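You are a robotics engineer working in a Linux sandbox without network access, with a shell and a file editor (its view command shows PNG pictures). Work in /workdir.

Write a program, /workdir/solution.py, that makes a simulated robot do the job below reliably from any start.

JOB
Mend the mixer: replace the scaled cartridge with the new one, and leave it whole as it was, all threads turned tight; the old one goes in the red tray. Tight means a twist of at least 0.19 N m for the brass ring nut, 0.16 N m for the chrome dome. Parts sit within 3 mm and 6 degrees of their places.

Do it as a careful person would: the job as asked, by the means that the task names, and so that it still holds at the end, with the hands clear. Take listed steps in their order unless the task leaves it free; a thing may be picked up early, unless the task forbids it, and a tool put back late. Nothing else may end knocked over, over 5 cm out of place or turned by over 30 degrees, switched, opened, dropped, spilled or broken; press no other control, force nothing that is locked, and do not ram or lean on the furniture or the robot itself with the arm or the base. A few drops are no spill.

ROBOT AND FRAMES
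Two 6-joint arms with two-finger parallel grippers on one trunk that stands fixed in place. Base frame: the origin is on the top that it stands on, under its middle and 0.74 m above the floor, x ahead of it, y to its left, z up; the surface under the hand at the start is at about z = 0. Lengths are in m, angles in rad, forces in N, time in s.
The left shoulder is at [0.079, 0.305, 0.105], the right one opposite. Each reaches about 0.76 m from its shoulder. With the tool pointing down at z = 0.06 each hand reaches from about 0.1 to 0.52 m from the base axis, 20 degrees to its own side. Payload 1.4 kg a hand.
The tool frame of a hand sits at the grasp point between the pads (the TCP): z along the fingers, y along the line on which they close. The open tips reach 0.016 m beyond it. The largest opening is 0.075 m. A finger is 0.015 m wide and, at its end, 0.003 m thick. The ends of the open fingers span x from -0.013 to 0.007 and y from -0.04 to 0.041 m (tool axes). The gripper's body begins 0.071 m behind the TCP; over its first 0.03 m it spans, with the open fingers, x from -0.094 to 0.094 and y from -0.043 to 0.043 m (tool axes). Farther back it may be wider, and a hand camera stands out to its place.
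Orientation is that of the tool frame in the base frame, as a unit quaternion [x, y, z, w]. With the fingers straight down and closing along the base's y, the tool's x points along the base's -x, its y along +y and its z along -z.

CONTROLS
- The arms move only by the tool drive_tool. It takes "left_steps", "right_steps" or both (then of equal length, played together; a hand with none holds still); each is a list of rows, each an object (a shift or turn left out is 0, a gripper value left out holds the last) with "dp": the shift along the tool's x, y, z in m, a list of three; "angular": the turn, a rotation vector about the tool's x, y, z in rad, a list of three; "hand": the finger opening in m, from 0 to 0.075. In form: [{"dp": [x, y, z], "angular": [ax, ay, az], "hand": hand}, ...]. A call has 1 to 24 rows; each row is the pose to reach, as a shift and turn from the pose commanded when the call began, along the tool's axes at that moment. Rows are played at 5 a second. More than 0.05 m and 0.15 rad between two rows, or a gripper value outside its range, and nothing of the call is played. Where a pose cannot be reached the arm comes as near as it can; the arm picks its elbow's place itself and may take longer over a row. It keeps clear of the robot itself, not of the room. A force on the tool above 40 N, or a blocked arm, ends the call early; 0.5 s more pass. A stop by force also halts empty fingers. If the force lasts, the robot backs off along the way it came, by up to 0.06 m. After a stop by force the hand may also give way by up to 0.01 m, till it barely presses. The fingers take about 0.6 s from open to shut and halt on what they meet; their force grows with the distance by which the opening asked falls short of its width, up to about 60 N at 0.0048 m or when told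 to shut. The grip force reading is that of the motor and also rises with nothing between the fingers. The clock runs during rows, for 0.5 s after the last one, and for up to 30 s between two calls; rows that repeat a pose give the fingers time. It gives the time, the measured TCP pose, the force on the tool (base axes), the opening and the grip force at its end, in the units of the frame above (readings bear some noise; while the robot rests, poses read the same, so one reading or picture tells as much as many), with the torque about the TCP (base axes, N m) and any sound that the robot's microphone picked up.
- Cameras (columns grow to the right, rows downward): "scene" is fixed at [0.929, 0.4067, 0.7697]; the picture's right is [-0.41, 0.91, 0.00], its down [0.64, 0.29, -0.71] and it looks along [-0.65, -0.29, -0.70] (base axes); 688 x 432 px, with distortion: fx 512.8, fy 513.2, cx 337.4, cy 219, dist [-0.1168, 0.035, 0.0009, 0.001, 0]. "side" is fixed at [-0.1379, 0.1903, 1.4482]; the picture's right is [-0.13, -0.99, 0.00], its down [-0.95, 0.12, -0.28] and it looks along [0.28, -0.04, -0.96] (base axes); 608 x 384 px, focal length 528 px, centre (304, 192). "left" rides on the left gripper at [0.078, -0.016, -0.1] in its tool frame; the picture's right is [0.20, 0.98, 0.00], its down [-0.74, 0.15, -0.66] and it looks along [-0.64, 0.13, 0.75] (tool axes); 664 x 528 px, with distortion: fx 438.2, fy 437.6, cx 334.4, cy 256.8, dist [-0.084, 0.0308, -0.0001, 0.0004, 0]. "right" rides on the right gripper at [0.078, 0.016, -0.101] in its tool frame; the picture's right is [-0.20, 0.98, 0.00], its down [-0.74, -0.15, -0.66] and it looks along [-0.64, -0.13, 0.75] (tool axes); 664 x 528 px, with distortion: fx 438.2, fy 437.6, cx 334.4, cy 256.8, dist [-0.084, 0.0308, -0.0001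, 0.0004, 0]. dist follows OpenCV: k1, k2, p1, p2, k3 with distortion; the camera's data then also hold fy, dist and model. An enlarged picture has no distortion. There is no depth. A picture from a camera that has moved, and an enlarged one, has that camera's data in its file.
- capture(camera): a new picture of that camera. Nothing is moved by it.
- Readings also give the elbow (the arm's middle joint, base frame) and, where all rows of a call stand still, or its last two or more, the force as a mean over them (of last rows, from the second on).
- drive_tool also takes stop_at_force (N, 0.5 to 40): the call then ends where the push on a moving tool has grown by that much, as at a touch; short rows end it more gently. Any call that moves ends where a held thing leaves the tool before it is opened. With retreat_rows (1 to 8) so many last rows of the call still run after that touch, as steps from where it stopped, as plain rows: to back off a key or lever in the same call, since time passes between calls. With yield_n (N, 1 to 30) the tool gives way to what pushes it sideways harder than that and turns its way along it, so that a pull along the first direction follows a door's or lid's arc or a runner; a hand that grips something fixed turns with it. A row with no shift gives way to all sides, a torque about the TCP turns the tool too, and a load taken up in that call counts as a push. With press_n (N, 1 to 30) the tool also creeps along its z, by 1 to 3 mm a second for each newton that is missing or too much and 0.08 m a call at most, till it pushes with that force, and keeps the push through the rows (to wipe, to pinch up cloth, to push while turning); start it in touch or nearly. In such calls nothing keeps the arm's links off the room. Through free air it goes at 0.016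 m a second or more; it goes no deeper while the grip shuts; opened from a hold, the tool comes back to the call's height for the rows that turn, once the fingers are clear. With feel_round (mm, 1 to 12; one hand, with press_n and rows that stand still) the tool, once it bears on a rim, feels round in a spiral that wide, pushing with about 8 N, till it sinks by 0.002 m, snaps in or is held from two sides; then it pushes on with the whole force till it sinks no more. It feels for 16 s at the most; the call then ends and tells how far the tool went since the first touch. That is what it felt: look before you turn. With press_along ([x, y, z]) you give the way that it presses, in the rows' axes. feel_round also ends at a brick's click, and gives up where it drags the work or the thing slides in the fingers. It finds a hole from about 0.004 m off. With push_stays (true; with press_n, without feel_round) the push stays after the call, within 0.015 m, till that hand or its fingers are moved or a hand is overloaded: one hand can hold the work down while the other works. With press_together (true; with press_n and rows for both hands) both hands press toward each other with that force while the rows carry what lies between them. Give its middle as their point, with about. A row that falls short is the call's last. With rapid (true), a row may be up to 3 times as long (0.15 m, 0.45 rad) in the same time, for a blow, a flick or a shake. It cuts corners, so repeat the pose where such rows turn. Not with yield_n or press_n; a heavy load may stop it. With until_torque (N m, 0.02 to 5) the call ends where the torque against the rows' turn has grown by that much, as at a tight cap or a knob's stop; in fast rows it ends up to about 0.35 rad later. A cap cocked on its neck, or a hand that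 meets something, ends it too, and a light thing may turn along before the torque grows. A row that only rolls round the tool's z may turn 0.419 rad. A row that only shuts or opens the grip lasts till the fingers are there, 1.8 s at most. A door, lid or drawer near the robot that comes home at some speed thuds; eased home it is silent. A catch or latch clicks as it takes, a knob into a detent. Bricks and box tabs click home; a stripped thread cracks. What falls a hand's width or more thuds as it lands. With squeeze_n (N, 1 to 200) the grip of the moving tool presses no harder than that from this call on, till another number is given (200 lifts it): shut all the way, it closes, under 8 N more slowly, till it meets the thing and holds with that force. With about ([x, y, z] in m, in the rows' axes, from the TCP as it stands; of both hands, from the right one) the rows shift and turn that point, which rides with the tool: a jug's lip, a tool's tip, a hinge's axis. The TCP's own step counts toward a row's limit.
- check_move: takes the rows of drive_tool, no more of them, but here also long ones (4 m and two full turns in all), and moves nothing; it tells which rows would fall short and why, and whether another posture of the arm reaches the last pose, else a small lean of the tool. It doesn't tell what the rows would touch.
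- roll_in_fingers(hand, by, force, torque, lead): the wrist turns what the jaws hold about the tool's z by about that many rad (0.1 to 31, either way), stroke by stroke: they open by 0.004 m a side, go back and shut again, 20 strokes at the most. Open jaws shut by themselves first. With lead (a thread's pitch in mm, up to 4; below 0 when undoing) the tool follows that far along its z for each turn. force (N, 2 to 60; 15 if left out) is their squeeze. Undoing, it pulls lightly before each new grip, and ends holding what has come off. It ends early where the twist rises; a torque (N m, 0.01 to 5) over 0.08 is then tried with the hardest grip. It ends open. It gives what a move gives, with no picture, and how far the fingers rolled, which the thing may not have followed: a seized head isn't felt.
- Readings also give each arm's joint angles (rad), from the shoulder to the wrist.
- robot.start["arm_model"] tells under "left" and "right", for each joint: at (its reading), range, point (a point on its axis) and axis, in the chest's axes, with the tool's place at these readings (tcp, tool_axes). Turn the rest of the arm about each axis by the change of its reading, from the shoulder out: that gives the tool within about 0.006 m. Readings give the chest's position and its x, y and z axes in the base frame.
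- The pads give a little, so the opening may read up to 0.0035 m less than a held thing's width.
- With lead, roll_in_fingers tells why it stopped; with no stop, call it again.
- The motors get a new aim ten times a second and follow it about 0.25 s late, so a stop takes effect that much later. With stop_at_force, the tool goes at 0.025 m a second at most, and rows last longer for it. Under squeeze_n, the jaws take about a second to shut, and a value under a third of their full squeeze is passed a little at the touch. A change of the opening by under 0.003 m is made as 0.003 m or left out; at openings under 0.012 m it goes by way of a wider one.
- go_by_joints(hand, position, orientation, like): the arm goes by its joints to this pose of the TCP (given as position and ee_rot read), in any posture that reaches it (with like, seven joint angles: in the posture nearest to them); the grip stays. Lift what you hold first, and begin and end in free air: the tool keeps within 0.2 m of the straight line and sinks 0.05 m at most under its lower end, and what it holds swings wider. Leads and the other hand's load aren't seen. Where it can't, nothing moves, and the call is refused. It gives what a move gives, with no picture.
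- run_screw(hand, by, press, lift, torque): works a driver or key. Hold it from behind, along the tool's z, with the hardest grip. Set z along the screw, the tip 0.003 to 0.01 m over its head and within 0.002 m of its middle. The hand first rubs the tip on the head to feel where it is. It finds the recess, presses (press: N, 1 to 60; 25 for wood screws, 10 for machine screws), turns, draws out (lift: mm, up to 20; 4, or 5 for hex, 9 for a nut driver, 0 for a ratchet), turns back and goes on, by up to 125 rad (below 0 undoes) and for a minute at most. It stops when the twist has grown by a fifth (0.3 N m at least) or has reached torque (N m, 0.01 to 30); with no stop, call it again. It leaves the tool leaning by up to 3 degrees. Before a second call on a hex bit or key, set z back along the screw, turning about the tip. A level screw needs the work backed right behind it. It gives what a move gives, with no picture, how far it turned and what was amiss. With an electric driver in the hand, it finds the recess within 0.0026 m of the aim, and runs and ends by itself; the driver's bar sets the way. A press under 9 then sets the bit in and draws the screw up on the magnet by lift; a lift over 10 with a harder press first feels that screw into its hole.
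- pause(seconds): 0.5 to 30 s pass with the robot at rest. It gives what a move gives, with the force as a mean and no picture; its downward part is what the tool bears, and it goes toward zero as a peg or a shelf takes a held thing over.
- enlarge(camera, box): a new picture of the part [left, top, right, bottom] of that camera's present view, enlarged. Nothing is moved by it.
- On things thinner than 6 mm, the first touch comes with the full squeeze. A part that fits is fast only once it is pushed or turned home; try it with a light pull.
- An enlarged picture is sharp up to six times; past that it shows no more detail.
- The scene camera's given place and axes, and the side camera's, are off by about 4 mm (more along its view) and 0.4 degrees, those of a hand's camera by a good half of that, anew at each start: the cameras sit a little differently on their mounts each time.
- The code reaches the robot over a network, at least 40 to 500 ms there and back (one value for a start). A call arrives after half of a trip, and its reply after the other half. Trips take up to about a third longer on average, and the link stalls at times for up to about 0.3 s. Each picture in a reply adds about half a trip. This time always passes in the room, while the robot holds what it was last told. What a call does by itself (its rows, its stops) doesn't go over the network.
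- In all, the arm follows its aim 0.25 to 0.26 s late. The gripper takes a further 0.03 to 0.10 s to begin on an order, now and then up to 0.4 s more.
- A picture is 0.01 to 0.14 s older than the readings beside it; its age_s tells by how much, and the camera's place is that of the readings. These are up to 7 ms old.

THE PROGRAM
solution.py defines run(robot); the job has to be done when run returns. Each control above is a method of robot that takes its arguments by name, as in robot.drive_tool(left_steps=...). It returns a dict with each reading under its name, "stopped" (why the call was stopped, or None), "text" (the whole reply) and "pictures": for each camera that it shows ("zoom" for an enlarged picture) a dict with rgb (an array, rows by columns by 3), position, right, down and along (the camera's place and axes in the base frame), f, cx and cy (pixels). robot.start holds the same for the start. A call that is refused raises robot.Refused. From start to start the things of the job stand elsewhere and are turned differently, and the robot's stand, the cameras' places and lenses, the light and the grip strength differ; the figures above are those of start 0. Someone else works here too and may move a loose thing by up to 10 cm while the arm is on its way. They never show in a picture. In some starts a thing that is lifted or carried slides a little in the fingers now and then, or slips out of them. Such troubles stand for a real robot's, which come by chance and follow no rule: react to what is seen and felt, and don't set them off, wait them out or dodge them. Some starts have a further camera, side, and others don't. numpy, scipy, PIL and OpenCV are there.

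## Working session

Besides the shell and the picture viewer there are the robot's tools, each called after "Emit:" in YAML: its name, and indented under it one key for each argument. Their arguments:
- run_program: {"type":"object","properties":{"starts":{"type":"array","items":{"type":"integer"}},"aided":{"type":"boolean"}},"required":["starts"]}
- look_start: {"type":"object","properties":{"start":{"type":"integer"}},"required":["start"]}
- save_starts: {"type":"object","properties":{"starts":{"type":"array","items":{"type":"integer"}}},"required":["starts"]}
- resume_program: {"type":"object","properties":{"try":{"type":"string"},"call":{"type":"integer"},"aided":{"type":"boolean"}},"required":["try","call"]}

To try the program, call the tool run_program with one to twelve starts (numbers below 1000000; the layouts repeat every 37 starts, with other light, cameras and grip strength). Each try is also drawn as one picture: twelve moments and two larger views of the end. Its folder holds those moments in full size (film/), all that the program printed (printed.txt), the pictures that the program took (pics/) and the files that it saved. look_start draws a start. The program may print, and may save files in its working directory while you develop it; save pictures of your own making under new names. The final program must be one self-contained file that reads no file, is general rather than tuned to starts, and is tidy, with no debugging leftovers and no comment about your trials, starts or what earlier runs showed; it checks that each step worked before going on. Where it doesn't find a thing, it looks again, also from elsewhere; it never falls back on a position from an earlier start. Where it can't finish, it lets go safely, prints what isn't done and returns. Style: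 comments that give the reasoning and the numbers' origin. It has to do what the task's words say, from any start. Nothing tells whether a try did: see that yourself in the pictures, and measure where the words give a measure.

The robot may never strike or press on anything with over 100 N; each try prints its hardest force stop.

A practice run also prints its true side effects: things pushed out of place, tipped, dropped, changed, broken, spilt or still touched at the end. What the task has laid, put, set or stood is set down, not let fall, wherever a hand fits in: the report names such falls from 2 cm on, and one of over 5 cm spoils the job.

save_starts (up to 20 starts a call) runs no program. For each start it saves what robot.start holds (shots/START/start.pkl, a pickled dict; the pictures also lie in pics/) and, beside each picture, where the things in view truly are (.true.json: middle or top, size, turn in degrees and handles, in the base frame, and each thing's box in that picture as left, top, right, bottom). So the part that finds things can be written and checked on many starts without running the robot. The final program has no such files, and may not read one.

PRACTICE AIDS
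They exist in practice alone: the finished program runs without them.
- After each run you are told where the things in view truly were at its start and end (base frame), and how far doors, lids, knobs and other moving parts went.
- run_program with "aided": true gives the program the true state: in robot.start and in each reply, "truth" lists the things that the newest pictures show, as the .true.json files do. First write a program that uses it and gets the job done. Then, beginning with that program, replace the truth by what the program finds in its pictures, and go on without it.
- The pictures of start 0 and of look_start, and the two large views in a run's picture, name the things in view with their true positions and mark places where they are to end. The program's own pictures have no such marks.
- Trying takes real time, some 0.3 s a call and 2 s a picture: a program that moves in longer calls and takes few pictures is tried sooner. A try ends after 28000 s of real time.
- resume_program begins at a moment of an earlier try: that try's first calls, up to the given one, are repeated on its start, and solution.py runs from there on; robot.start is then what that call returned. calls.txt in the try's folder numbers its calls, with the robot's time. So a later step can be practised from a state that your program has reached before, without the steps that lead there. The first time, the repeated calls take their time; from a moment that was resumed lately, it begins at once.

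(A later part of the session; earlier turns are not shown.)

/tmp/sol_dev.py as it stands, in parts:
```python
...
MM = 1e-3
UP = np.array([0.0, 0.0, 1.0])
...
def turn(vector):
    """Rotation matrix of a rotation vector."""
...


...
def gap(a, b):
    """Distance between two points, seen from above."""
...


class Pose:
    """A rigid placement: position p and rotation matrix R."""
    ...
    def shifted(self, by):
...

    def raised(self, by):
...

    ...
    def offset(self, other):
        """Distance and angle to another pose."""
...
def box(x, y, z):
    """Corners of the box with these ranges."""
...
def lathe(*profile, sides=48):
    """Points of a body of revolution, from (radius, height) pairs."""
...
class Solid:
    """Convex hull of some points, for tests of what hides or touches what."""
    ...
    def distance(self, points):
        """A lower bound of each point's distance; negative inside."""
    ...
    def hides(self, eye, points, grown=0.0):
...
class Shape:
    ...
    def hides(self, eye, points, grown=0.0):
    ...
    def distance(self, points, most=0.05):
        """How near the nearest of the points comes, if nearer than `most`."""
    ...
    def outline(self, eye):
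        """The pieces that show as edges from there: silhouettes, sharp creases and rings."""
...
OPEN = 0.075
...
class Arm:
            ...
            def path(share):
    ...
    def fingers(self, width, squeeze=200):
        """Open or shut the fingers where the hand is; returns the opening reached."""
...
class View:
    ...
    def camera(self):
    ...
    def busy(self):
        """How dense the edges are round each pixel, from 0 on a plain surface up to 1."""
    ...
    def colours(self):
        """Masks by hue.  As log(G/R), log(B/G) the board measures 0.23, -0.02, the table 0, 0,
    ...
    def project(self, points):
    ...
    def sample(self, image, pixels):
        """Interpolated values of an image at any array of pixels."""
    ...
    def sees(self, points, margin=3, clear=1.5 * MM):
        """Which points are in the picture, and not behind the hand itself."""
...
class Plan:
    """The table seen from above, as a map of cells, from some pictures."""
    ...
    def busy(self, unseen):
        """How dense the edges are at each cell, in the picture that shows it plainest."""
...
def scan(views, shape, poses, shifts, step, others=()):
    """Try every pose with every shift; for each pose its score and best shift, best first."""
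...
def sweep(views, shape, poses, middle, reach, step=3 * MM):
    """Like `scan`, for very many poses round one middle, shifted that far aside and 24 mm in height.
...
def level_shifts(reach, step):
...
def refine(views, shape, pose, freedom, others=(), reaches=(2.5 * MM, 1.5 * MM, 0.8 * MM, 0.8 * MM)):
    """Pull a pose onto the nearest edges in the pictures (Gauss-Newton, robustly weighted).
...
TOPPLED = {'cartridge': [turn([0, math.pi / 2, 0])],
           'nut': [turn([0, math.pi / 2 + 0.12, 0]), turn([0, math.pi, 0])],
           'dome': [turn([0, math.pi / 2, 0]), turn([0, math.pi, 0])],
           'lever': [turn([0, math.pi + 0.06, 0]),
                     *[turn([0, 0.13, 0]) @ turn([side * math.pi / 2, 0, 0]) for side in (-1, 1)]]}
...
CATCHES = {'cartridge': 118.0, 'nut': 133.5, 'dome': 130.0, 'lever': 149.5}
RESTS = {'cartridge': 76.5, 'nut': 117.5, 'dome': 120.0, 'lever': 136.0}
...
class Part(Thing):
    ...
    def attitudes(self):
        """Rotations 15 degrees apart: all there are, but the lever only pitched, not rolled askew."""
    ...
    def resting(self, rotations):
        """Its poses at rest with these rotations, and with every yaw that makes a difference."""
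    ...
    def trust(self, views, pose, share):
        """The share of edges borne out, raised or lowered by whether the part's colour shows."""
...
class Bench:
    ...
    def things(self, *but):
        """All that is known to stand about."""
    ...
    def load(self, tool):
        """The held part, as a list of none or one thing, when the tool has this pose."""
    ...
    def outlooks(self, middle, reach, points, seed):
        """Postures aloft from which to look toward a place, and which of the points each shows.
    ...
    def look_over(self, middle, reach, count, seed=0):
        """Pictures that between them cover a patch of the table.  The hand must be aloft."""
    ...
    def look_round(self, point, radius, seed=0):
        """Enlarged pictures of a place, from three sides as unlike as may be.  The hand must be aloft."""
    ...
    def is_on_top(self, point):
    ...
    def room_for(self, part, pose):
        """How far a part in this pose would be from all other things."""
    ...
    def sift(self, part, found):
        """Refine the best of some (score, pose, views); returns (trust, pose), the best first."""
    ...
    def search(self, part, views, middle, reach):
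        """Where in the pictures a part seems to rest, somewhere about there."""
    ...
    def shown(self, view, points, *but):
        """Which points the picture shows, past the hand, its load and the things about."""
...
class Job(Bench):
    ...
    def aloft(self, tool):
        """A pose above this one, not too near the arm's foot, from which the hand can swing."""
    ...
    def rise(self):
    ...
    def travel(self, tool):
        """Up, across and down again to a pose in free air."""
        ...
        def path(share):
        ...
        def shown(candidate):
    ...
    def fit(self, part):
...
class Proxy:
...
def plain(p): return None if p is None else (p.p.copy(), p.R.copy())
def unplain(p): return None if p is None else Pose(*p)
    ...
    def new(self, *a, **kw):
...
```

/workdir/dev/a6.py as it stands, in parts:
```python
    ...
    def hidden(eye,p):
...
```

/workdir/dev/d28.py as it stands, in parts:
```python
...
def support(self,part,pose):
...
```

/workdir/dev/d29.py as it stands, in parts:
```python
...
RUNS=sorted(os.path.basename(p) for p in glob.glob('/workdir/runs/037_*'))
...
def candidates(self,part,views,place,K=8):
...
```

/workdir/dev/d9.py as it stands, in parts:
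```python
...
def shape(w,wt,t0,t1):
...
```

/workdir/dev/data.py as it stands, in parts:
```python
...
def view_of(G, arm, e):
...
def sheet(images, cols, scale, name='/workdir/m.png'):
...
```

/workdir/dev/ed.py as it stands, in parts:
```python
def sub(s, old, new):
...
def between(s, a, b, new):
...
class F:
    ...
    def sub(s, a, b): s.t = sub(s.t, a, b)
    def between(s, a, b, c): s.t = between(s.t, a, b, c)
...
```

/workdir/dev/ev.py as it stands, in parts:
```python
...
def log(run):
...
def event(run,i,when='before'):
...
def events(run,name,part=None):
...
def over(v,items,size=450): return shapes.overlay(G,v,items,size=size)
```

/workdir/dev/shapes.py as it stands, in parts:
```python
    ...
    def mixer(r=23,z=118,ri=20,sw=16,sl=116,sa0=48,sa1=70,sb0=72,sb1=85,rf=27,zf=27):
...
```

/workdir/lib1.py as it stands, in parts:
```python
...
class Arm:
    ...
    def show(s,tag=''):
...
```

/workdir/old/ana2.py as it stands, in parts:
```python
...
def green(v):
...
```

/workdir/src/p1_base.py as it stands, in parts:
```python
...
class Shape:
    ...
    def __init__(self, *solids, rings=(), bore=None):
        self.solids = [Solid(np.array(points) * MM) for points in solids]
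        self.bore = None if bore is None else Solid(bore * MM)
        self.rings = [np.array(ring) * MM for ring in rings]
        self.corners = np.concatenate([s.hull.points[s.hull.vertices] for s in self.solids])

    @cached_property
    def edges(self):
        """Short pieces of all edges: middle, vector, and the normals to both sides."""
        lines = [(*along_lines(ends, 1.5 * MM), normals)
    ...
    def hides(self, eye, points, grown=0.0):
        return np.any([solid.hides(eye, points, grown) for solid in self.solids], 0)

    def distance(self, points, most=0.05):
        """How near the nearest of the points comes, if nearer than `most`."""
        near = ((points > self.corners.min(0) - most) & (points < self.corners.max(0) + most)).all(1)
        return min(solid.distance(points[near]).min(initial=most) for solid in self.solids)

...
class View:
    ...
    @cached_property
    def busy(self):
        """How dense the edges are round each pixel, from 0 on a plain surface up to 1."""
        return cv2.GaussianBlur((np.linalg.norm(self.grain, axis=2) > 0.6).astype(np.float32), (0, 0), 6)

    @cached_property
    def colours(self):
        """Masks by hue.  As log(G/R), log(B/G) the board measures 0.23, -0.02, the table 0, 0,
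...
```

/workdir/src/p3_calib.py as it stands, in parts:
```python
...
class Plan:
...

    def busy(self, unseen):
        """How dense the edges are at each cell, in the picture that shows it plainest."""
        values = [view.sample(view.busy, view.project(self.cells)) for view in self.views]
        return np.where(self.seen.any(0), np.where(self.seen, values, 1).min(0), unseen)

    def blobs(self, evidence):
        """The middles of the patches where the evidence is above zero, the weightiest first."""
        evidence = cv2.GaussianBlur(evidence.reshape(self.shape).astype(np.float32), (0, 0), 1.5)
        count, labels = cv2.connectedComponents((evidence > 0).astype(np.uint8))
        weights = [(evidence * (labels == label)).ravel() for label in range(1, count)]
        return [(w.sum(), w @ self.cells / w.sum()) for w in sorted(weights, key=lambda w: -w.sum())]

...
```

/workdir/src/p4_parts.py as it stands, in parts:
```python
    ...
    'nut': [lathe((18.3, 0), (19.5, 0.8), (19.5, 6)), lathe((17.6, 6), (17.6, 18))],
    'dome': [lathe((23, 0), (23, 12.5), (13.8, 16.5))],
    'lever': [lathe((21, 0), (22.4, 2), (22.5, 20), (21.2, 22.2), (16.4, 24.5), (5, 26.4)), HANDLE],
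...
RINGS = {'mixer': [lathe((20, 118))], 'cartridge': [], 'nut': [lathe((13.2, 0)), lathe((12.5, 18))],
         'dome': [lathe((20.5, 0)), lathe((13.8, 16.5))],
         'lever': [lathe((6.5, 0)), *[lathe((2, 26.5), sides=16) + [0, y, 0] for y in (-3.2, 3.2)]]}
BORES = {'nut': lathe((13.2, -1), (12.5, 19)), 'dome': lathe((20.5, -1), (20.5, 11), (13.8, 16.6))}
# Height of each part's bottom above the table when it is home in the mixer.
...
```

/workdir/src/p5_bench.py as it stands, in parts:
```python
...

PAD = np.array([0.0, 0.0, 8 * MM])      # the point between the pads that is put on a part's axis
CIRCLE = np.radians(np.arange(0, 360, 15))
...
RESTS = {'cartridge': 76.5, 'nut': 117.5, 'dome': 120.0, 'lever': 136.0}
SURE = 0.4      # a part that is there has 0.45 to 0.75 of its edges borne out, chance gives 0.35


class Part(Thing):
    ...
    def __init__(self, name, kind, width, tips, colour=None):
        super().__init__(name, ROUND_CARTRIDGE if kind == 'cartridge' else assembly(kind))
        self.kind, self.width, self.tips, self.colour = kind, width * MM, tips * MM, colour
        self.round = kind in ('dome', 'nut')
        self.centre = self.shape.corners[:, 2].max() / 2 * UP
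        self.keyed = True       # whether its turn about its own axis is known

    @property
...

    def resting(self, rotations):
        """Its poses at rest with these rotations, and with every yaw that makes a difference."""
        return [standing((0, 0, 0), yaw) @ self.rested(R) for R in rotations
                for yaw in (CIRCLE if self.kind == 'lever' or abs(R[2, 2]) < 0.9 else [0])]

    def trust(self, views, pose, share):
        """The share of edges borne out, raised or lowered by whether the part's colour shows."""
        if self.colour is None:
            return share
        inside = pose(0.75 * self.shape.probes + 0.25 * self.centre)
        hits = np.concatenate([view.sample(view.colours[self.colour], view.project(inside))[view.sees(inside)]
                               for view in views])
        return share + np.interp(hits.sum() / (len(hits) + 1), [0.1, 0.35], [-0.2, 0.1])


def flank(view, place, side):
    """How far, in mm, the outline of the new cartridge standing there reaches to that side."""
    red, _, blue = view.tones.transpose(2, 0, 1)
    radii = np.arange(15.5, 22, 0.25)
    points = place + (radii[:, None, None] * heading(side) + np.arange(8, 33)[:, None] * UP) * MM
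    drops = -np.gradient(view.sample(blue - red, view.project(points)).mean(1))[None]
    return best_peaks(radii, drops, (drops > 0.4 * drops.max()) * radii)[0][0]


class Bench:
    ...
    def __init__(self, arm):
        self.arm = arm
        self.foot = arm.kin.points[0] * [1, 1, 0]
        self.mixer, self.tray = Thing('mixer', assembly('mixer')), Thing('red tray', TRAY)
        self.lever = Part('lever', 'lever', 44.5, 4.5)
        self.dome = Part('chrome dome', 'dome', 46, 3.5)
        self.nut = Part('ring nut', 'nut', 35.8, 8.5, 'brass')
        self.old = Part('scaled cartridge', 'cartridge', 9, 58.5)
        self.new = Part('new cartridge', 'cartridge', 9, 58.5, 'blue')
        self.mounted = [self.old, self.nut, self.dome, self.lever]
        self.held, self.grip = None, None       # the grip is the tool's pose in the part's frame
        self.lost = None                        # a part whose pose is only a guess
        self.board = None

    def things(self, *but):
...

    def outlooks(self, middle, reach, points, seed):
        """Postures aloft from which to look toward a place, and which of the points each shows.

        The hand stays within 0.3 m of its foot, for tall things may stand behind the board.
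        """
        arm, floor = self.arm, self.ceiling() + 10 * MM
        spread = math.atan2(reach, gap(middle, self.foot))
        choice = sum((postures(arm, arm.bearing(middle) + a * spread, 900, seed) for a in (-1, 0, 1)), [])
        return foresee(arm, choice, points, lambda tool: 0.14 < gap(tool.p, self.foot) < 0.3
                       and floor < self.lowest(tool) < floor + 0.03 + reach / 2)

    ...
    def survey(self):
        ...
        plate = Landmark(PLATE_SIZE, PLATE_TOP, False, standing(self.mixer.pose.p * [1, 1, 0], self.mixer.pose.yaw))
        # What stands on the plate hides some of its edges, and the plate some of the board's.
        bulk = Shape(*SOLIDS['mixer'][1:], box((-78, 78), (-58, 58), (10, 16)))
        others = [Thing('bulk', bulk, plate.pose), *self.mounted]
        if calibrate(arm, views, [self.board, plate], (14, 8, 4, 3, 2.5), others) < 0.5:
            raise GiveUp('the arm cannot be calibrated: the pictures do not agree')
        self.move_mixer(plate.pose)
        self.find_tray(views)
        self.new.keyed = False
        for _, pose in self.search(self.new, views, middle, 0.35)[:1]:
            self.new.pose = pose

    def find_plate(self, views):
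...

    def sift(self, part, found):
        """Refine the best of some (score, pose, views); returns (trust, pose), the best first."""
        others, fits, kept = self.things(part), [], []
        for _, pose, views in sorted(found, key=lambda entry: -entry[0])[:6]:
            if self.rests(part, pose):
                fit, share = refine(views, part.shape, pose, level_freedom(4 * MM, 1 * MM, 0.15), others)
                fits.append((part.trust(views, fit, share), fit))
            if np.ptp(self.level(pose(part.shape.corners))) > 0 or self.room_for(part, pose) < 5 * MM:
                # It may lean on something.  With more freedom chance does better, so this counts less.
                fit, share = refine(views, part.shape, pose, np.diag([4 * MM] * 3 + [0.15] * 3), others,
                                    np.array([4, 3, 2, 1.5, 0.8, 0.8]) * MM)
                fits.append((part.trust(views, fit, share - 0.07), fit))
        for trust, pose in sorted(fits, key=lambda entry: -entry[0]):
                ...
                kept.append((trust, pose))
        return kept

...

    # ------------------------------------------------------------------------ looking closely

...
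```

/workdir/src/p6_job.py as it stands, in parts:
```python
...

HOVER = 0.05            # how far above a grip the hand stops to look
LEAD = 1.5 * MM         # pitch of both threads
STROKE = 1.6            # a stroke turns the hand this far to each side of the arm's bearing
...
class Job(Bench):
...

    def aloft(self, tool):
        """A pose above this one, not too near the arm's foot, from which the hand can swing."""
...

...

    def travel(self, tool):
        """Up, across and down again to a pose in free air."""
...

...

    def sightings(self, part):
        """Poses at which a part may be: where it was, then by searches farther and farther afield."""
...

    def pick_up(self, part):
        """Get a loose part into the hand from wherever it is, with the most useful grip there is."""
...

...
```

View /workdir/m.png

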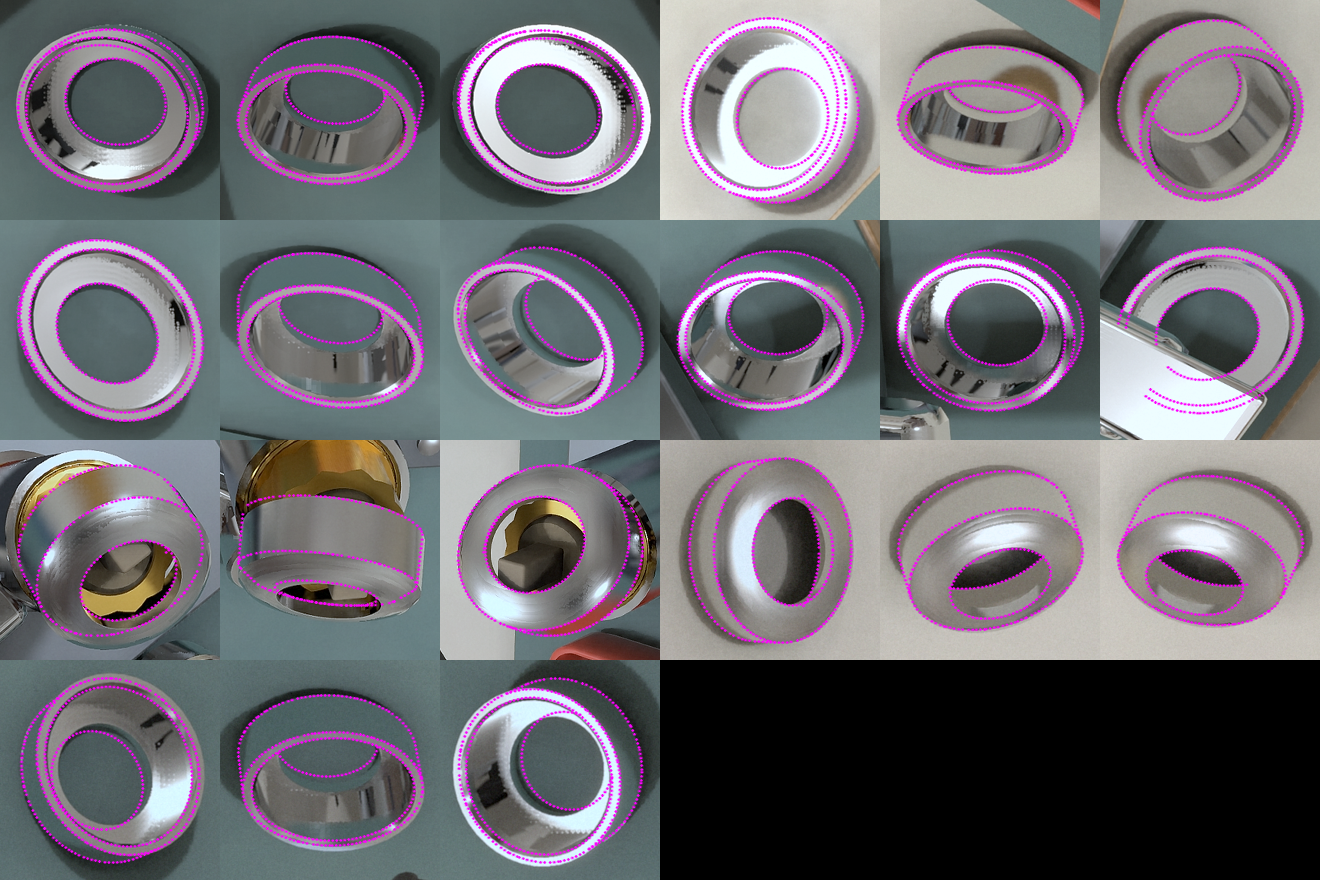

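```bash
cd /workdir/dev && cat > e1.py <<'E'
from ed import *
with F('p4') as f:
    f.sub("'dome': [lathe((23, 0), (23, 12.5), (13.8, 16.5))],","'dome': [lathe((23, 0), (23, 12.3), (19, 15.2), (13.4, 16.5))],")
    f.sub("'dome': [lathe((20.5, 0)), lathe((13.8, 16.5))],","'dome': [lathe((20.8, 0)), lathe((13.4, 16.5))],")
    f.sub("lathe((20.5, -1), (20.5, 11), (13.8, 16.6))","lathe((20.8, -1), (20.8, 11), (13.4, 16.6))")
    f.t += '''

def match(views, shape, pose, others):
    """Fit a rough pose to pictures from several sides; returns it, and how well the edges agree.

    The calibration leaves such pictures some mm apart, so each is first slid onto the outline.
    """
    slid = [copy.copy(view) for view in views]
    for reach, step in np.array([(5, 1.2), (3, 0.8), (2.5, 0.5), (1, 0.35)]) * MM:
        fits = [scan([view], shape, [pose], level_shifts(reach, step) @ view.camera.R.T, step, others)[0]
                for view in slid]
        for view, (_, own) in zip(slid, fits):
            view.tool = view.tool.shifted(pose.p - own.p)
        if reach > 1 * MM:
            pose = refine(slid, shape, pose, np.diag([3 * MM] * 3 + [0.12] * 3), others, [2.5 * step] * 2)[0]
    middle = np.mean([view.tool.p - moved.tool.p for view, moved in zip(views, slid)], 0)
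    return pose.shifted(middle), np.mean([score for score, _ in fits])
'''
E
python e1.py; cat > d33.py <<'E'
from d29 import *
C=pickle.load(open('/tmp/cands.pkl','rb')); tiles=[]
for r in RUNS:
    for i in events(r,'toss'):
        if log(r)['events'][i]['part'] not in sys.argv[1:]: continue
        job,V,e=event(r,i); part=getattr(job,e['part']); V=V[e['nover']:]; t0=time.time()
        if (r,i) not in C or '-n' in sys.argv: C[r,i]=[(s,plain(p)) for s,p in candidates(job,part,V,e['place'])]
        out=[]
        for v in V: v.grain
        for s,p in C[r,i]:
            f,a=match(V,part.shape,unplain(p),job.things(part)); out.append((a,s,support(job,part,f),f))
        out.sort(key=lambda e:-e[0]); T=e['truth'][e['part']]['tilt']
        def ax(f): return f.R[:,2]
        rival=[o for o in out if (out[0][3].offset(o[3])[1]>0.5 if e['part']=='lever' else ax(o[3])@ax(out[0][3])<0.8)]
        print(r[-3:],e['part'],'true',T,f'{time.time()-t0:.0f}s |',' ; '.join(f"{a:.2f} ({s:.2f}) t{np.degrees(f.tilt):.0f} d{np.linalg.norm(f(part.centre+[0.036*(e['part']=='lever'),0,0])-e['centre'])*1e3:.0f} s{sup*1e3:.0f}" for a,s,sup,f in out[:1]+rival[:2]),flush=True)
pickle.dump(C,open('/tmp/cands.pkl','wb'))
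E
python d33.py dome -n; python d33.py nut lever old new
```

```text
129 dome true 180 3s | 0.56 (0.37) t177 d3 s-2 ; 0.47 (0.27) t6 d2 s-3 ; 0.36 (0.27) t29 d10 s-1
131 dome true 180 3s | 0.50 (0.31) t179 d4 s2 ; 0.40 (0.25) t33 d4 s-9 ; 0.38 (0.23) t1 d8 s7
132 dome true 180 3s | 0.55 (0.34) t177 d2 s-2 ; 0.37 (0.23) t8 d9 s5 ; 0.34 (0.22) t13 d2 s-6
133 dome true 180 3s | 0.56 (0.32) t178 d8 s7 ; 0.36 (0.22) t18 d15 s7 ; 0.35 (0.22) t43 d15 s-1
136 dome true 34 3s | 0.37 (0.22) t42 d4 s-8 ; 0.35 (0.20) t148 d3 s-8 ; 0.33 (0.20) t161 d9 s-8
138 dome true 0 3s | 0.52 (0.27) t0 d3 s2 ; 0.36 (0.25) t179 d4 s-4 ; 0.22 (0.15) t46 d10 s-8
139 dome true 180 3s | 0.55 (0.37) t179 d3 s-0 ; 0.38 (0.22) t15 d4 s-6 ; 0.34 (0.23) t42 d8 s-8
127 lever true 81 2s | 0.58 (0.30) t79 d1 s-1 ; 0.30 (0.18) t133 d7 s-4 ; 0.27 (0.19) t45 d15 s-9
128 lever true 59 1s | 0.71 (0.37) t58 d2 s3 ; 0.43 (0.27) t147 d5 s-3 ; 0.41 (0.19) t33 d29 s-8
129 lever true 1 1s | 0.72 (0.31) t3 d2 s-1 ; 0.45 (0.31) t165 d6 s-3 ; 0.32 (0.25) t92 d27 s-7
129 nut true 180 2s | 0.57 (0.33) t177 d5 s-3 ; 0.39 (0.30) t16 d4 s-5 ; 0.38 (0.25) t11 d5 s-2
129 old true 90 2s | 0.41 (0.13) t89 d7 s-1 ; 0.23 (0.09) t64 d26 s1 ; 0.19 (0.07) t109 d29 s-4
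129 new true 90 1s | 0.51 (0.22) t90 d3 s-0 ; 0.27 (0.15) t103 d33 s5 ; 0.23 (0.12) t150 d28 s-2
130 lever true 0 2s | 0.65 (0.32) t2 d7 s-7 ; 0.42 (0.25) t162 d18 s-2 ; 0.30 (0.18) t166 d11 s1
131 lever true 7 2s | 0.55 (0.39) t13 d4 s-3 ; 0.45 (0.32) t151 d13 s-1 ; 0.39 (0.22) t28 d26 s4
131 nut true 0 1s | 0.54 (0.30) t2 d2 s-5 ; 0.35 (0.23) t164 d5 s-10 ; 0.33 (0.22) t164 d2 s-7
131 old true 0 1s | 0.37 (0.21) t0 d2 s1 ; 0.26 (0.16) t136 d24 s-4 ; 0.24 (0.14) t135 d18 s2
131 new true 0 1s | 0.47 (0.16) t0 d3 s1 ; 0.19 (0.12) t121 d27 s2 ; 0.19 (0.08) t149 d22 s-11
132 lever true 176 1s | 0.57 (0.23) t176 d2 s0 ; 0.29 (0.20) t93 d12 s-6 ; 0.24 (0.18) t92 d10 s-6
132 nut true 151 2s | 0.55 (0.29) t154 d4 s-6 ; 0.42 (0.24) t17 d4 s-5 ; 0.38 (0.23) t43 d14 s5
132 old true 0 1s | 0.49 (0.24) t0 d4 s0 ; 0.17 (0.09) t121 d24 s3 ; 0.16 (0.09) t74 d25 s-4
132 new true 60 1s | 0.55 (0.22) t60 d2 s3 ; 0.21 (0.12) t120 d32 s-11 ; 0.21 (0.11) t101 d29 s-4
133 lever true 11 1s | 0.57 (0.35) t14 d2 s-1 ; 0.42 (0.26) t150 d16 s-3 ; 0.36 (0.27) t92 d32 s-8
133 old true 90 1s | 0.55 (0.16) t91 d8 s7 ; 0.20 (0.10) t116 d32 s3 ; 0.18 (0.09) t60 d31 s6
134 lever true 56 1s | 0.63 (0.28) t56 d1 s3 ; 0.36 (0.26) t150 d7 s-1 ; 0.32 (0.20) t88 d47 s-1
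135 lever true 0 1s | 0.67 (0.32) t2 d7 s-8 ; 0.42 (0.27) t164 d18 s0 ; 0.30 (0.19) t89 d47 s-10
136 lever true 161 1s | 0.61 (0.28) t161 d6 s3 ; 0.51 (0.33) t9 d7 s-9 ; 0.36 (0.22) t14 d30 s-9
136 new true 115 2s | 0.64 (0.30) t115 d5 s1 ; 0.24 (0.15) t121 d30 s-0 ; 0.23 (0.13) t123 d22 s-8
138 lever true 175 1s | 0.42 (0.18) t175 d4 s-4 ; 0.36 (0.20) t15 d34 s-16 ; 0.28 (0.17) t92 d41 s-8
138 nut true 0 2s | 0.50 (0.30) t2 d4 s-2 ; 0.38 (0.26) t180 d3 s-2 ; 0.36 (0.23) t153 d4 s-8
138 old true 90 2s | 0.53 (0.17) t90 d3 s0 ; 0.19 (0.09) t54 d26 s0 ; 0.16 (0.06) t101 d30 s2
138 new true 90 1s | 0.53 (0.20) t92 d3 s-1 ; 0.26 (0.09) t65 d26 s-12 ; 0.23 (0.10) t84 d21 s-7
139 lever true 0 2s | 0.69 (0.39) t6 d2 s-5 ; 0.48 (0.24) t13 d38 s-5 ; 0.36 (0.23) t178 d9 s-4
139 nut true 0 1s | 0.48 (0.31) t2 d2 s-5 ; 0.39 (0.20) t178 d8 s-11 ; 0.25 (0.14) t109 d7 s-8
139 old true 89 1s | 0.25 (0.10) t100 d6 s-5 ; 0.25 (0.15) t89 d24 s-0 ; 0.19 (0.11) t105 d27 s-9
139 new true 90 1s | 0.58 (0.17) t89 d1 s-0 ; 0.16 (0.09) t61 d30 s-9 ; 0.15 (0.08) t122 d22 s-4
```

```bash
cd /workdir/dev && cat > d34.py <<'E'
from d29 import *
C=pickle.load(open('/tmp/cands.pkl','rb')); tiles=[]
for r,k in [('139','old'),('138','lever'),('131','old'),('136','dome')]:
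    r='037_start'+r; i=events(r,'toss',k)[0]; job,V,e=event(r,i); part=getattr(job,k); V=V[e['nover']:]
    out=sorted((match(V,part.shape,unplain(p),job.things(part)) for s,p in C[r,i]),key=lambda e:-e[1])
    for v in V: tiles.append(over(v,[(part.shape,out[0][0],job.things(part))],220))
sheet(tiles,6,1)
# wrong part at the place
rng=np.random.default_rng(0); res={}
for r in RUNS[2:]:
    for i in events(r,'toss'):
        job,V,e=event(r,i); V=V[e['nover']:]
        if job.is_on_top(e['centre']): continue
        for k in rng.choice([k for k in ('lever','dome','nut','old') if k!=e['part']],1):
            part=getattr(job,k)
            out=[match(V,part.shape,p,job.things(part))[1] for s,p in candidates(job,part,V,e['place'],4)]
            res.setdefault(k,[]).append((round(float(max(out,default=0)),2),e['part']))
for k,v in res.items(): print(k,sorted(v)[::-1])
E
python d34.py
```

```text
old [(0.29, 'lever'), (0.26, 'lever'), (0.24, 'dome'), (0.22, 'lever'), (0.2, 'nut'), (0.2, 'nut'), (0.2, 'dome'), (0.18, 'lever')]
nut [(0.41, 'dome'), (0.35, 'dome'), (0.31, 'new'), (0.29, 'lever'), (0.27, 'lever'), (0.23, 'old'), (0.22, 'new')]
dome [(0.39, 'lever'), (0.32, 'new'), (0.31, 'nut'), (0.3, 'old'), (0.26, 'old'), (0.15, 'old')]
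lever [(0.29, 'dome'), (0.28, 'new'), (0.26, 'dome'), (0.23, 'new'), (0.22, 'new'), (0.19, 'old'), (0.18, 'old')]
```

View /workdir/m.png

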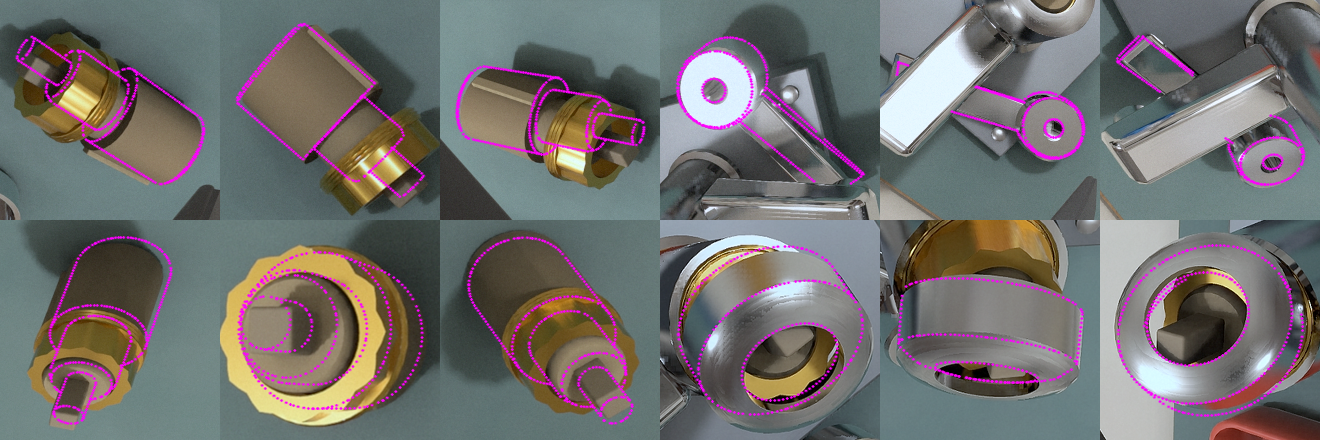

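```bash
cd /workdir/dev && cat > e2.py <<'E'
from ed import *
with F('p1') as f:
    f.sub('''for s in self.solids])

    @cached_property
    def edges''','''for s in self.solids])
        self.bounds = Solid(box(*zip(self.corners.min(0), self.corners.max(0))))

    @cached_property
    def edges''')
    f.sub('''        return np.any([solid.hides(eye, points, grown) for solid in self.solids], 0)
''','''        hidden = self.bounds.hides(eye, points, grown)
        hidden[hidden] = np.any([solid.hides(eye, points[hidden], grown) for solid in self.solids], 0)
        return hidden
''')
    f.sub('''        near = ((points > self.corners.min(0) - most) & (points < self.corners.max(0) + most)).all(1)
''','''        near = self.bounds.distance(points) < most
''')
with F('p5') as f:
    f.sub('''        self.new.keyed = False
        for _, pose in self.search(self.new, views, middle, 0.35)[:1]:
            self.new.pose = pose
''','''        self.first_sight = self.impression(views)
        self.new.pose, self.lost = next(self.sightings(self.new, views), None), None
''')
    f.between('    def sift(self','    # ------------------------------------------------------------------------ looking closely','''    # ------------------------------------------------------------------------ searching

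    def chart(self, views, *but):
        """A plan of the table at the height of a lying part's middle, less what known things hide."""
        plan = Plan(views, self.board.pose.p, 0.46, 12 * MM, self.level)
        if but:
            plan.seen &= [self.shown(view, plan.cells, *but) for view in views]
        return plan

    def impression(self, views, *but):
        """For each cell how much it looks like a thing: full of edges, or not the board's green."""
        plan = self.chart(views, *but)
        return np.where(plan.seen.any(0), plan.busy() + 0.25 * (1 - plan.share('green')), np.nan)

    def places(self, part, views, near):
        """Where something has come since the survey, or the part's colour shows; likeliest first."""
        plan = self.chart(views, part)
        evidence = np.nan_to_num(self.impression(views, part) - np.nan_to_num(self.first_sight, nan=0.35)) - 0.12
        if part.colour:
            evidence += 0.6 * plan.share(part.colour) - 0.1
        blobs = [(weight / (0.1 + gap(point, near)) ** 2, point) for weight, point in plan.blobs(evidence)]
        return [point for _, point in sorted(blobs, key=lambda blob: -blob[0])]

    def is_threaded(self, part, pose):
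        """Whether a part in this pose sits in or round the mixer's top."""
        axis = self.mixer.pose((RESTS[part.kind] + CATCHES[part.kind]) / 2 * MM * UP) + part.centre
        return np.all(np.abs(pose(part.centre) - axis) < [0.01, 0.01, 0.025])

    def is_borne(self, part, pose):
        """Whether a part in this pose would touch something, without being in it."""
        if self.is_threaded(part, pose):
            return pose.tilt < 0.9
        points = pose(part.shape.probes)
        return abs(min(np.min(points[:, 2] - self.level(points)), self.room_for(part, pose))) < 10 * MM

    def recognise(self, part, views, place):
        """The pose about that place in which the part best fits the pictures, and its score."""
        others, guesses = self.things(part), []
        poses = [Pose(place - R @ part.heart, R) for R in part.attitudes()]
        for _, pose in sweep(views, part.shape, poses, place, part.reach / 2):
            if len(guesses) < 8 and not any(part.is_like(pose, guess) for guess in guesses) and self.is_borne(part, pose):
                guesses.append(pose)
        if self.is_on_top(place):
            # The sweep takes the whole outline to show, which it does not in or on the mixer.
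            poses = [self.mixer.pose.raised(z * MM) for z in np.arange(RESTS[part.kind], CATCHES[part.kind] + 2, 2)]
            guesses += [scan(views, part.shape, poses, level_shifts(4 * MM, 2 * MM), 2 * MM, others)[0][1]]
        fits = [match(views, part.shape, pose, others) for pose in guesses]
        return max([(part.trust(views, pose, score), pose) for pose, score in fits] + [(0.0, None)],
                   key=lambda fit: fit[0])

    def sightings(self, part, views=None):
        """Poses at which a part may be: where it was, then what searches near and far bring up."""
        if part.pose and part is not self.lost:
            yield part.pose
        self.lost, near = part, part.middle if part.pose else self.board.pose.p
        for seed, (middle, reach) in enumerate([(near, 0.18), (self.board.pose.p, 0.4)] * 2):
            self.rise()
            self.arm.fingers(OPEN)
            if seed or not views:
                views = self.look_over(middle, reach, round(2 + 12 * reach), seed)
            places, fits = self.places(part, views, near)[:2 + seed], []
            if self.is_on_top(near):
                rest = self.mixer.pose.raised((RESTS[part.kind] + CATCHES[part.kind]) / 2 * MM)
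                places[1:1] = [rest(part.heart), self.mixer.pose([0.06, 0, 0.09])]
            for place in places:
                if close := self.look_round(place, part.reach, seed):
                    fits.append(self.recognise(part, close, place))
                    if fits[-1][0] > PLAIN:
                        break
            score, pose = max(fits + [(0.0, None)], key=lambda fit: fit[0])
            if score > LIKELY:
                part.keyed = part is not self.new
                yield self.settled(part, pose)

    def settled(self, part, pose):
        """A measured pose, put right where it is near one in which the part rests on the surface."""
        for R in (np.eye(3), *TOPPLED[part.kind]):
            up = R[2]
            if part is not self.lever:
                up = turn(math.atan2(pose.R[2, 1], pose.R[2, 0]) * UP) @ [math.hypot(*up[:2]), 0, up[2]]
            level = pose.turned(np.cross(pose.R @ up, UP), pose(part.heart))
            points = level(part.shape.probes)
            height = np.min(points[:, 2] - self.level(points))
            if (pose.R @ up)[2] > math.cos(0.12) and abs(height) < 10 * MM:
                return level.raised(-height)
        return pose

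''')
    f.sub('''        self.keyed = True       # whether its turn about its own axis is known
''','''        self.heart = self.centre + [0.02 * (kind == 'lever'), 0, 0]     # the middle of its bulk
        self.reach = 0.09 if kind == 'lever' else 0.055                 # how much a search looks at
        self.keyed = True       # whether its turn about its own axis is known
''')
    f.between('    def resting(self','    def trust(self','''    def is_like(self, pose, other):
        turned = pose.offset(other)[1] > 0.5 if self.kind == 'lever' else pose.R[:, 2] @ other.R[:, 2] < 0.92
        return not turned and gap(pose(self.heart), other(self.heart)) < 12 * MM

''')
    f.between('    def trust(self','\n\ndef flank','''    def trust(self, views, pose, score):
        """A score of its edges, lowered if the part has a colour of its own and that does not show."""
        inside = pose(0.75 * self.shape.probes + 0.25 * self.centre)

        def share(colour):
            hits = [view.sample(view.colours[colour], view.project(inside))[view.sees(inside)] for view in views]
            return sum(map(np.sum, hits)) / (sum(map(len, hits)) + 1)
        if self.colour:
            return score + np.interp(share(self.colour), [0.1, 0.35], [-0.2, 0.1])
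        return score - 0.3 * (self.kind == 'cartridge' and share('blue') > 0.2)
''')
    f.sub('''chance gives 0.35
''','''chance gives 0.35
PLAIN, LIKELY = 0.5, 0.35      # `match` scores 0.45 to 0.7 on the part itself, under 0.4 on another
''')
    f.sub('''        self.board = None
''','''        self.board, self.first_sight = None, None
''')
with F('p3') as f:
    f.between('    def busy(self','    def blobs','''    def busy(self):
        """How dense the edges are at each cell, in the picture that shows it plainest."""
        values = [view.sample(view.busy, view.project(self.cells)) for view in self.views]
        return np.where(self.seen, values, 1).min(0, initial=1)

''')
with F('p6') as f:
    f.between('    def sightings(self','    def pick_up','')
    s=f.t; i=s.index('    def aloft(self'); j=s.index('    def travel(self'); moved=s[i:j]; f.t=s[:i]+s[j:]
with F('p5') as f:
    f.sub('    def outlooks(self',moved+'    def outlooks(self')
    f.sub('PAD = np','HOVER = 0.05                            # how far above a grip the hand stops to look\nPAD = np')
with F('p6') as f:
    f.sub('HOVER = 0.05            # how far above a grip the hand stops to look\n','')
E
python e2.py; cat > d35.py <<'E'
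from ev import *
import os,time,sys
RUNS=sorted(os.path.basename(p) for p in glob.glob('/workdir/runs/037_*'))
tiles=[]
for r in RUNS:
    FS=None
    for i in events(r,'toss'):
        job,V,e=event(r,i); part=getattr(job,e['part']); D=log(r)
        if FS is None:
            t0=time.time(); FS=job.impression([view_of(G,job.arm,x) for x in D['log'][:e['nsurvey']]]); 
        job.first_sight=FS; t0=time.time()
        B=job.places(part,V[:e['nover']],e['near'])
        print(r[-3:],e['part'],'top' if job.is_on_top(e['centre']) else '',f'{time.time()-t0:.1f}s dist',round(gap(e['near'],e['centre'])*1e3),len(B),[round(gap(p,e['centre'])*1e3) for p in B[:5]],flush=True)
E
python d35.py
```

```text
127 lever top 0.9s dist 20 22 [402, 78, 28, 249, 341]
128 lever top 0.9s dist 37 26 [53, 455, 592, 105, 501]
129 lever  0.8s dist 4 17 [33, 29, 304, 486, 176]
129 dome  0.7s dist 39 21 [14, 78, 296, 165, 132]
129 nut  0.9s dist 75 22 [3, 457, 286, 278, 93]
129 old  0.8s dist 87 32 [95, 5, 187, 323, 455]
129 new  0.7s dist 9 30 [22, 140, 239, 282, 157]
130 lever top 0.9s dist 33 29 [514, 40, 133, 625, 118]
131 lever  0.9s dist 76 21 [40, 36, 250, 172, 120]
131 dome  0.8s dist 120 17 [147, 6, 194, 218, 322]
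131 nut top 0.8s dist 3 28 [214, 300, 176, 407, 500]
131 old  0.8s dist 39 25 [5, 145, 506, 351, 168]
131 new  0.8s dist 42 21 [18, 138, 410, 349, 331]
132 lever  1.0s dist 90 28 [10, 174, 478, 449, 349]
132 dome  0.9s dist 40 26 [72, 4, 457, 110, 300]
132 nut  0.8s dist 45 12 [6, 302, 214, 112, 435]
132 old  0.7s dist 49 16 [2, 108, 214, 200, 189]
132 new  0.8s dist 12 22 [12, 86, 88, 199, 305]
133 lever  0.9s dist 79 31 [23, 539, 525, 141, 649]
133 dome  0.9s dist 54 31 [4, 530, 535, 610, 183]
133 old  0.8s dist 210 33 [204, 92, 708, 599, 708]
134 lever top 1.0s dist 42 29 [515, 118, 29, 113, 45]
135 lever top 0.9s dist 32 27 [545, 124, 63, 107, 586]
136 lever  1.0s dist 22 14 [8, 463, 164, 345, 220]
136 dome top 0.9s dist 6 24 [64, 501, 561, 150, 83]
136 new  0.9s dist 153 7 [4, 572, 352, 331, 325]
138 lever  1.0s dist 74 38 [16, 328, 520, 633, 260]
138 dome  0.9s dist 184 19 [319, 4, 295, 210, 231]
138 nut  0.8s dist 42 15 [3, 83, 359, 290, 556]
138 old  0.7s dist 204 21 [6, 194, 212, 276, 229]
138 new  0.8s dist 102 21 [137, 7, 169, 338, 464]
139 lever  0.9s dist 66 19 [21, 64, 192, 164, 193]
139 dome  0.9s dist 59 18 [5, 188, 406, 290, 274]
139 nut top 0.8s dist 7 23 [374, 201, 186, 429, 213]
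139 old  0.8s dist 13 34 [6, 96, 111, 412, 466]
139 new  0.7s dist 93 20 [48, 161, 151, 318, 430]
```

```bash
cd /workdir/dev && cat > e3.py <<'E'
from ed import *
with F('p5') as f:
    f.between('    def chart(self','    def is_threaded','''    def chart(self, views):
        """A plan of the table, at the height of a lying part's middle."""
        return Plan(views, self.board.pose.p, 0.46, 12 * MM, self.level)

    def places(self, part, views, near):
        """Where something has come since the survey, or the part's colour shows; likeliest first."""
        plan = self.chart(views)
        plan.seen &= [self.shown(view, plan.cells, part) for view in views]
        evidence = plan.busy(0) - 0.25 * plan.share('green') - self.first_sight - 0.1
        if part.colour:
            evidence += 0.6 * plan.share(part.colour) - 0.1
        blobs = [(math.sqrt(weight) / (0.1 + gap(point, near)), point)
                 for weight, point in plan.blobs(np.where(plan.seen.any(0), evidence, -0.1))
                 if weight > 0.3 and gap(point, self.foot) < 0.5]
        return [point for _, point in sorted(blobs, key=lambda blob: -blob[0])]

''')
    f.sub('''        self.first_sight = self.impression(views)
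''','''        # Edges that were there from the first count against a find; green that has gone, for it.
        plan = self.chart(views)
        self.first_sight = 1.5 * plan.busy(0.06) - 0.25 * plan.share('green')
''')
with F('p3') as f:
    f.between('    def busy(self','    def blobs','''    def busy(self, unseen):
        """How dense the edges are at each cell, in the picture that shows it plainest."""
        values = [view.sample(view.busy, view.project(self.cells)) for view in self.views]
        return np.where(self.seen.any(0), np.where(self.seen, values, 1).min(0), unseen)

''')
E
python e3.py; sed -i 's/FS=job.impression(\(\[.*\]\]\));/plan=job.chart(\1); FS=1.5*plan.busy(0.06)-0.25*plan.share("green")/' d35.py; python d35.py | grep -v top | awk '{$3="";print}'
```

```text
129 lever  dist 4 9 [33, 45, 141, 112, 59]
129 dome  dist 39 10 [14, 78, 294, 172, 102]
129 nut  dist 75 10 [3, 465, 291, 278, 94]
129 old  dist 87 14 [94, 5, 184, 373, 284]
129 new  dist 9 10 [22, 139, 238, 285, 157]
131 lever  dist 76 8 [40, 39, 174, 260, 260]
131 dome  dist 120 13 [147, 5, 195, 219, 274]
131 old  dist 39 14 [5, 143, 362, 165, 295]
131 new  dist 42 8 [19, 145, 332, 195, 216]
132 lever  dist 90 10 [12, 174, 377, 197, 259]
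132 dome  dist 40 12 [72, 4, 110, 302, 254]
132 nut  dist 45 6 [6, 298, 213, 111, 144]
132 old  dist 49 7 [4, 108, 213, 197, 191]
132 new  dist 12 6 [12, 86, 89, 199, 305]
133 lever  dist 79 6 [22, 145, 67, 104, 157]
133 dome  dist 54 12 [4, 289, 178, 191, 351]
133 old  dist 210 11 [204, 91, 289, 149, 376]
136 lever  dist 22 11 [7, 156, 345, 280, 142]
136 new  dist 153 3 [3, 351, 324]
138 lever  dist 74 13 [18, 330, 260, 62, 296]
138 dome  dist 184 9 [4, 313, 297, 328, 345]
138 nut  dist 42 8 [3, 83, 360, 291, 204]
138 old  dist 204 10 [4, 198, 212, 230, 242]
138 new  dist 102 9 [137, 6, 169, 340, 464]
139 lever  dist 66 9 [22, 63, 191, 166, 62]
139 dome  dist 59 6 [5, 188, 292, 273, 314]
139 old  dist 13 12 [6, 96, 112, 174, 340]
139 new  dist 93 5 [49, 161, 152, 326, 165]
```

```bash
cd /workdir && tail -32 runs/036_start122/notes.txt | cut -c1-220; grep -n -B3 -A3 "flank" runs/036_start119/notes.txt | cut -c1-170 | head -30; cd dev; cat > d36.py <<'E'
from ev import *
tiles=[]
for r,k in (('036_start119',25),('036_start125',26)):
    for i in events(r,'measure','new'):
        e=log(r)['events'][i]
        if e['views'][0] in (k-1,k):
            job,V,e=event(r,i,'after'); tiles.append(V[0].rgb)
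sheet(tiles,4,0.5)
E
python d36.py
```

```text
[451]    ! left hand out of reach, approached as far as the arm can: row 1 (row 1: the arm would meet the robot's body; s
[451]   RECOVER a move ended early: out of reach w=57.6 z=57 -
[462]   e35 search lever v54 1 [] 0.65 mine d=[-260.1 -166.8   25.5] yaw=61 tilt=177 | true lever d=[-257.7 -170.9   -8. ] yaw=63 tilt=176
[462]   pick lever pad [-0. -0.  9.] z [ 7.1 -0.   7. ] access 1.00
[466]   e36 measure lever v55 True [0.71] mine d=[-259.7 -166.9   27. ] yaw=68 tilt=177 | true lever d=[-257.7 -170.9   -8. ] yaw=63 tilt=176
[467]    ! left hand out of reach, approached as far as the arm can: row 2 (row 2: the arm would meet the robot's body; s
[467]   RECOVER a move ended early: out of reach w=57.6 z=56 -
[478]   e37 search lever v58 1 [] 0.64 mine d=[-259.6 -166.6   26.9] yaw=61 tilt=177 | true lever d=[-257.7 -170.9   -8. ] yaw=63 tilt=176
[478]   pick lever pad [-0.  0.  9.] z [ 7.1 -0.   7. ] access 1.00
[482]   e38 measure lever v59 True [0.7] mine d=[-260.4 -166.8   27.1] yaw=61 tilt=177 | true lever d=[-257.7 -170.9   -8. ] yaw=63 tilt=176
[483]    ! left hand out of reach, approached as far as the arm can: row 1 (row 1: the arm would meet the robot's body; s
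[483]   RECOVER a move ended early: out of reach w=57.6 z=57 -
[494]   e39 search lever v62 1 [] 0.65 mine d=[-259.8 -166.4   27.5] yaw=61 tilt=177 | true lever d=[-257.7 -170.9   -8. ] yaw=63 tilt=176
[494]   pick lever pad [0. 0. 9.] z [ 7.1 -0.   7. ] access 1.00
[498]   e40 measure lever v63 True [0.7] mine d=[-259.3 -166.7   27.2] yaw=67 tilt=177 | true lever d=[-257.7 -170.9   -8. ] yaw=63 tilt=176
[499]    ! left hand out of reach, approached as far as the arm can: row 2 (row 2: the arm would meet the robot's body; s
[499] EXC Traceback (most recent call last):
  File "solution.py", line 2209, in run
    real_run(P)
    ~~~~~~~~^^^
  File "solution.py", line 2054, in run
    Job(Arm(robot, 'left')).mend()
    ~~~~~~~~~~~~~~~~~~~~~~~~~~~~^^
  File "solution.py", line 2049, in mend
    self.persist(step, part)
    ~~~~~~~~~~~~^^^^^^^^^^^^
  File "solution.py", line 2118, in new
    r = old(self, *a, **kw)
  File "solution.py", line 2038, in persist
    raise GiveUp(f'the {part.name} gave trouble time and again')
<run_path>.GiveUp: the lever gave trouble time and again

37-[169] == fit new cartridge t=337.2 cpu=16
38-[175]   e13 measure new v24 True [0.46] mine d=[-166.5  250.6   12.3] yaw=-159 tilt=0 | true new d=[-167.   248.9   10. ] yaw=124 tilt=0
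39-[179]   e14 measure new v25 True [0.42] mine d=[-166.4  250.5   12.6] yaw=-145 tilt=0 | true new d=[-167.   248.9   10. ] yaw=124 tilt=0
40:[179]   flank 20.6
41-[179]   key True mine d=[-166.4  250.5   12.6] yaw=-147 tilt=0 true new d=[-167.   248.9   10. ] yaw=124 tilt=0
42-[179]   pick new pad [-0.   0.  68.7] z [ 3.4 -0.  -9.4] access 1.00
43-[184]   e15 measure new v26 True [0.52] mine d=[-165.7  251.2   10.9] yaw=-147 tilt=0 | true new d=[-167.   248.9   10. ] yaw=124 tilt=0
--
63-[293]   press from mine d=[-149.   229.6   21.2] yaw=64 tilt=1 | true new d=[-150.   228.9   20. ] yaw=-25 tilt=1 -> short 1.5 lag 1.6 F=15.2 w=8.5 true new d=[-150.  
64-[301]   e23 measure new v31 True [0.49] mine d=[-148.8  230.7   12.3] yaw=64 tilt=0 | true new d=[-149.   228.9   10. ] yaw=-25 tilt=0
65-[305]   e24 measure new v32 True [0.46] mine d=[-148.7  230.7   12.4] yaw=64 tilt=0 | true new d=[-149.   228.9   10. ] yaw=-25 tilt=0
66:[305]   flank 17.4
67-[309]   e25 measure new v33 True [0.43] mine d=[-148.5  230.7   12.4] yaw=64 tilt=0 | true new d=[-149.   228.9   10. ] yaw=-25 tilt=0
68:[309]   flank 17.4
69-[313]   e26 measure new v34 True [0.37] mine d=[-148.9  232.1   12.5] yaw=64 tilt=0 | true new d=[-149.   228.9   10. ] yaw=-25 tilt=0
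70:[313]   flank 19.6
71-[313]   key True mine d=[-148.9  232.1   12.5] yaw=-26 tilt=0 true new d=[-149.   228.9   10. ] yaw=-25 tilt=0
72-[313]   pick new pad [-0.   0.  68.7] z [-3.4  0.  -9.4] access 1.00
73-[318]   e27 measure new v35 True [0.56] mine d=[-148.3  231.2   10.8] yaw=-26 tilt=0 | true new d=[-149.   228.9   10. ] yaw=-25 tilt=0
```

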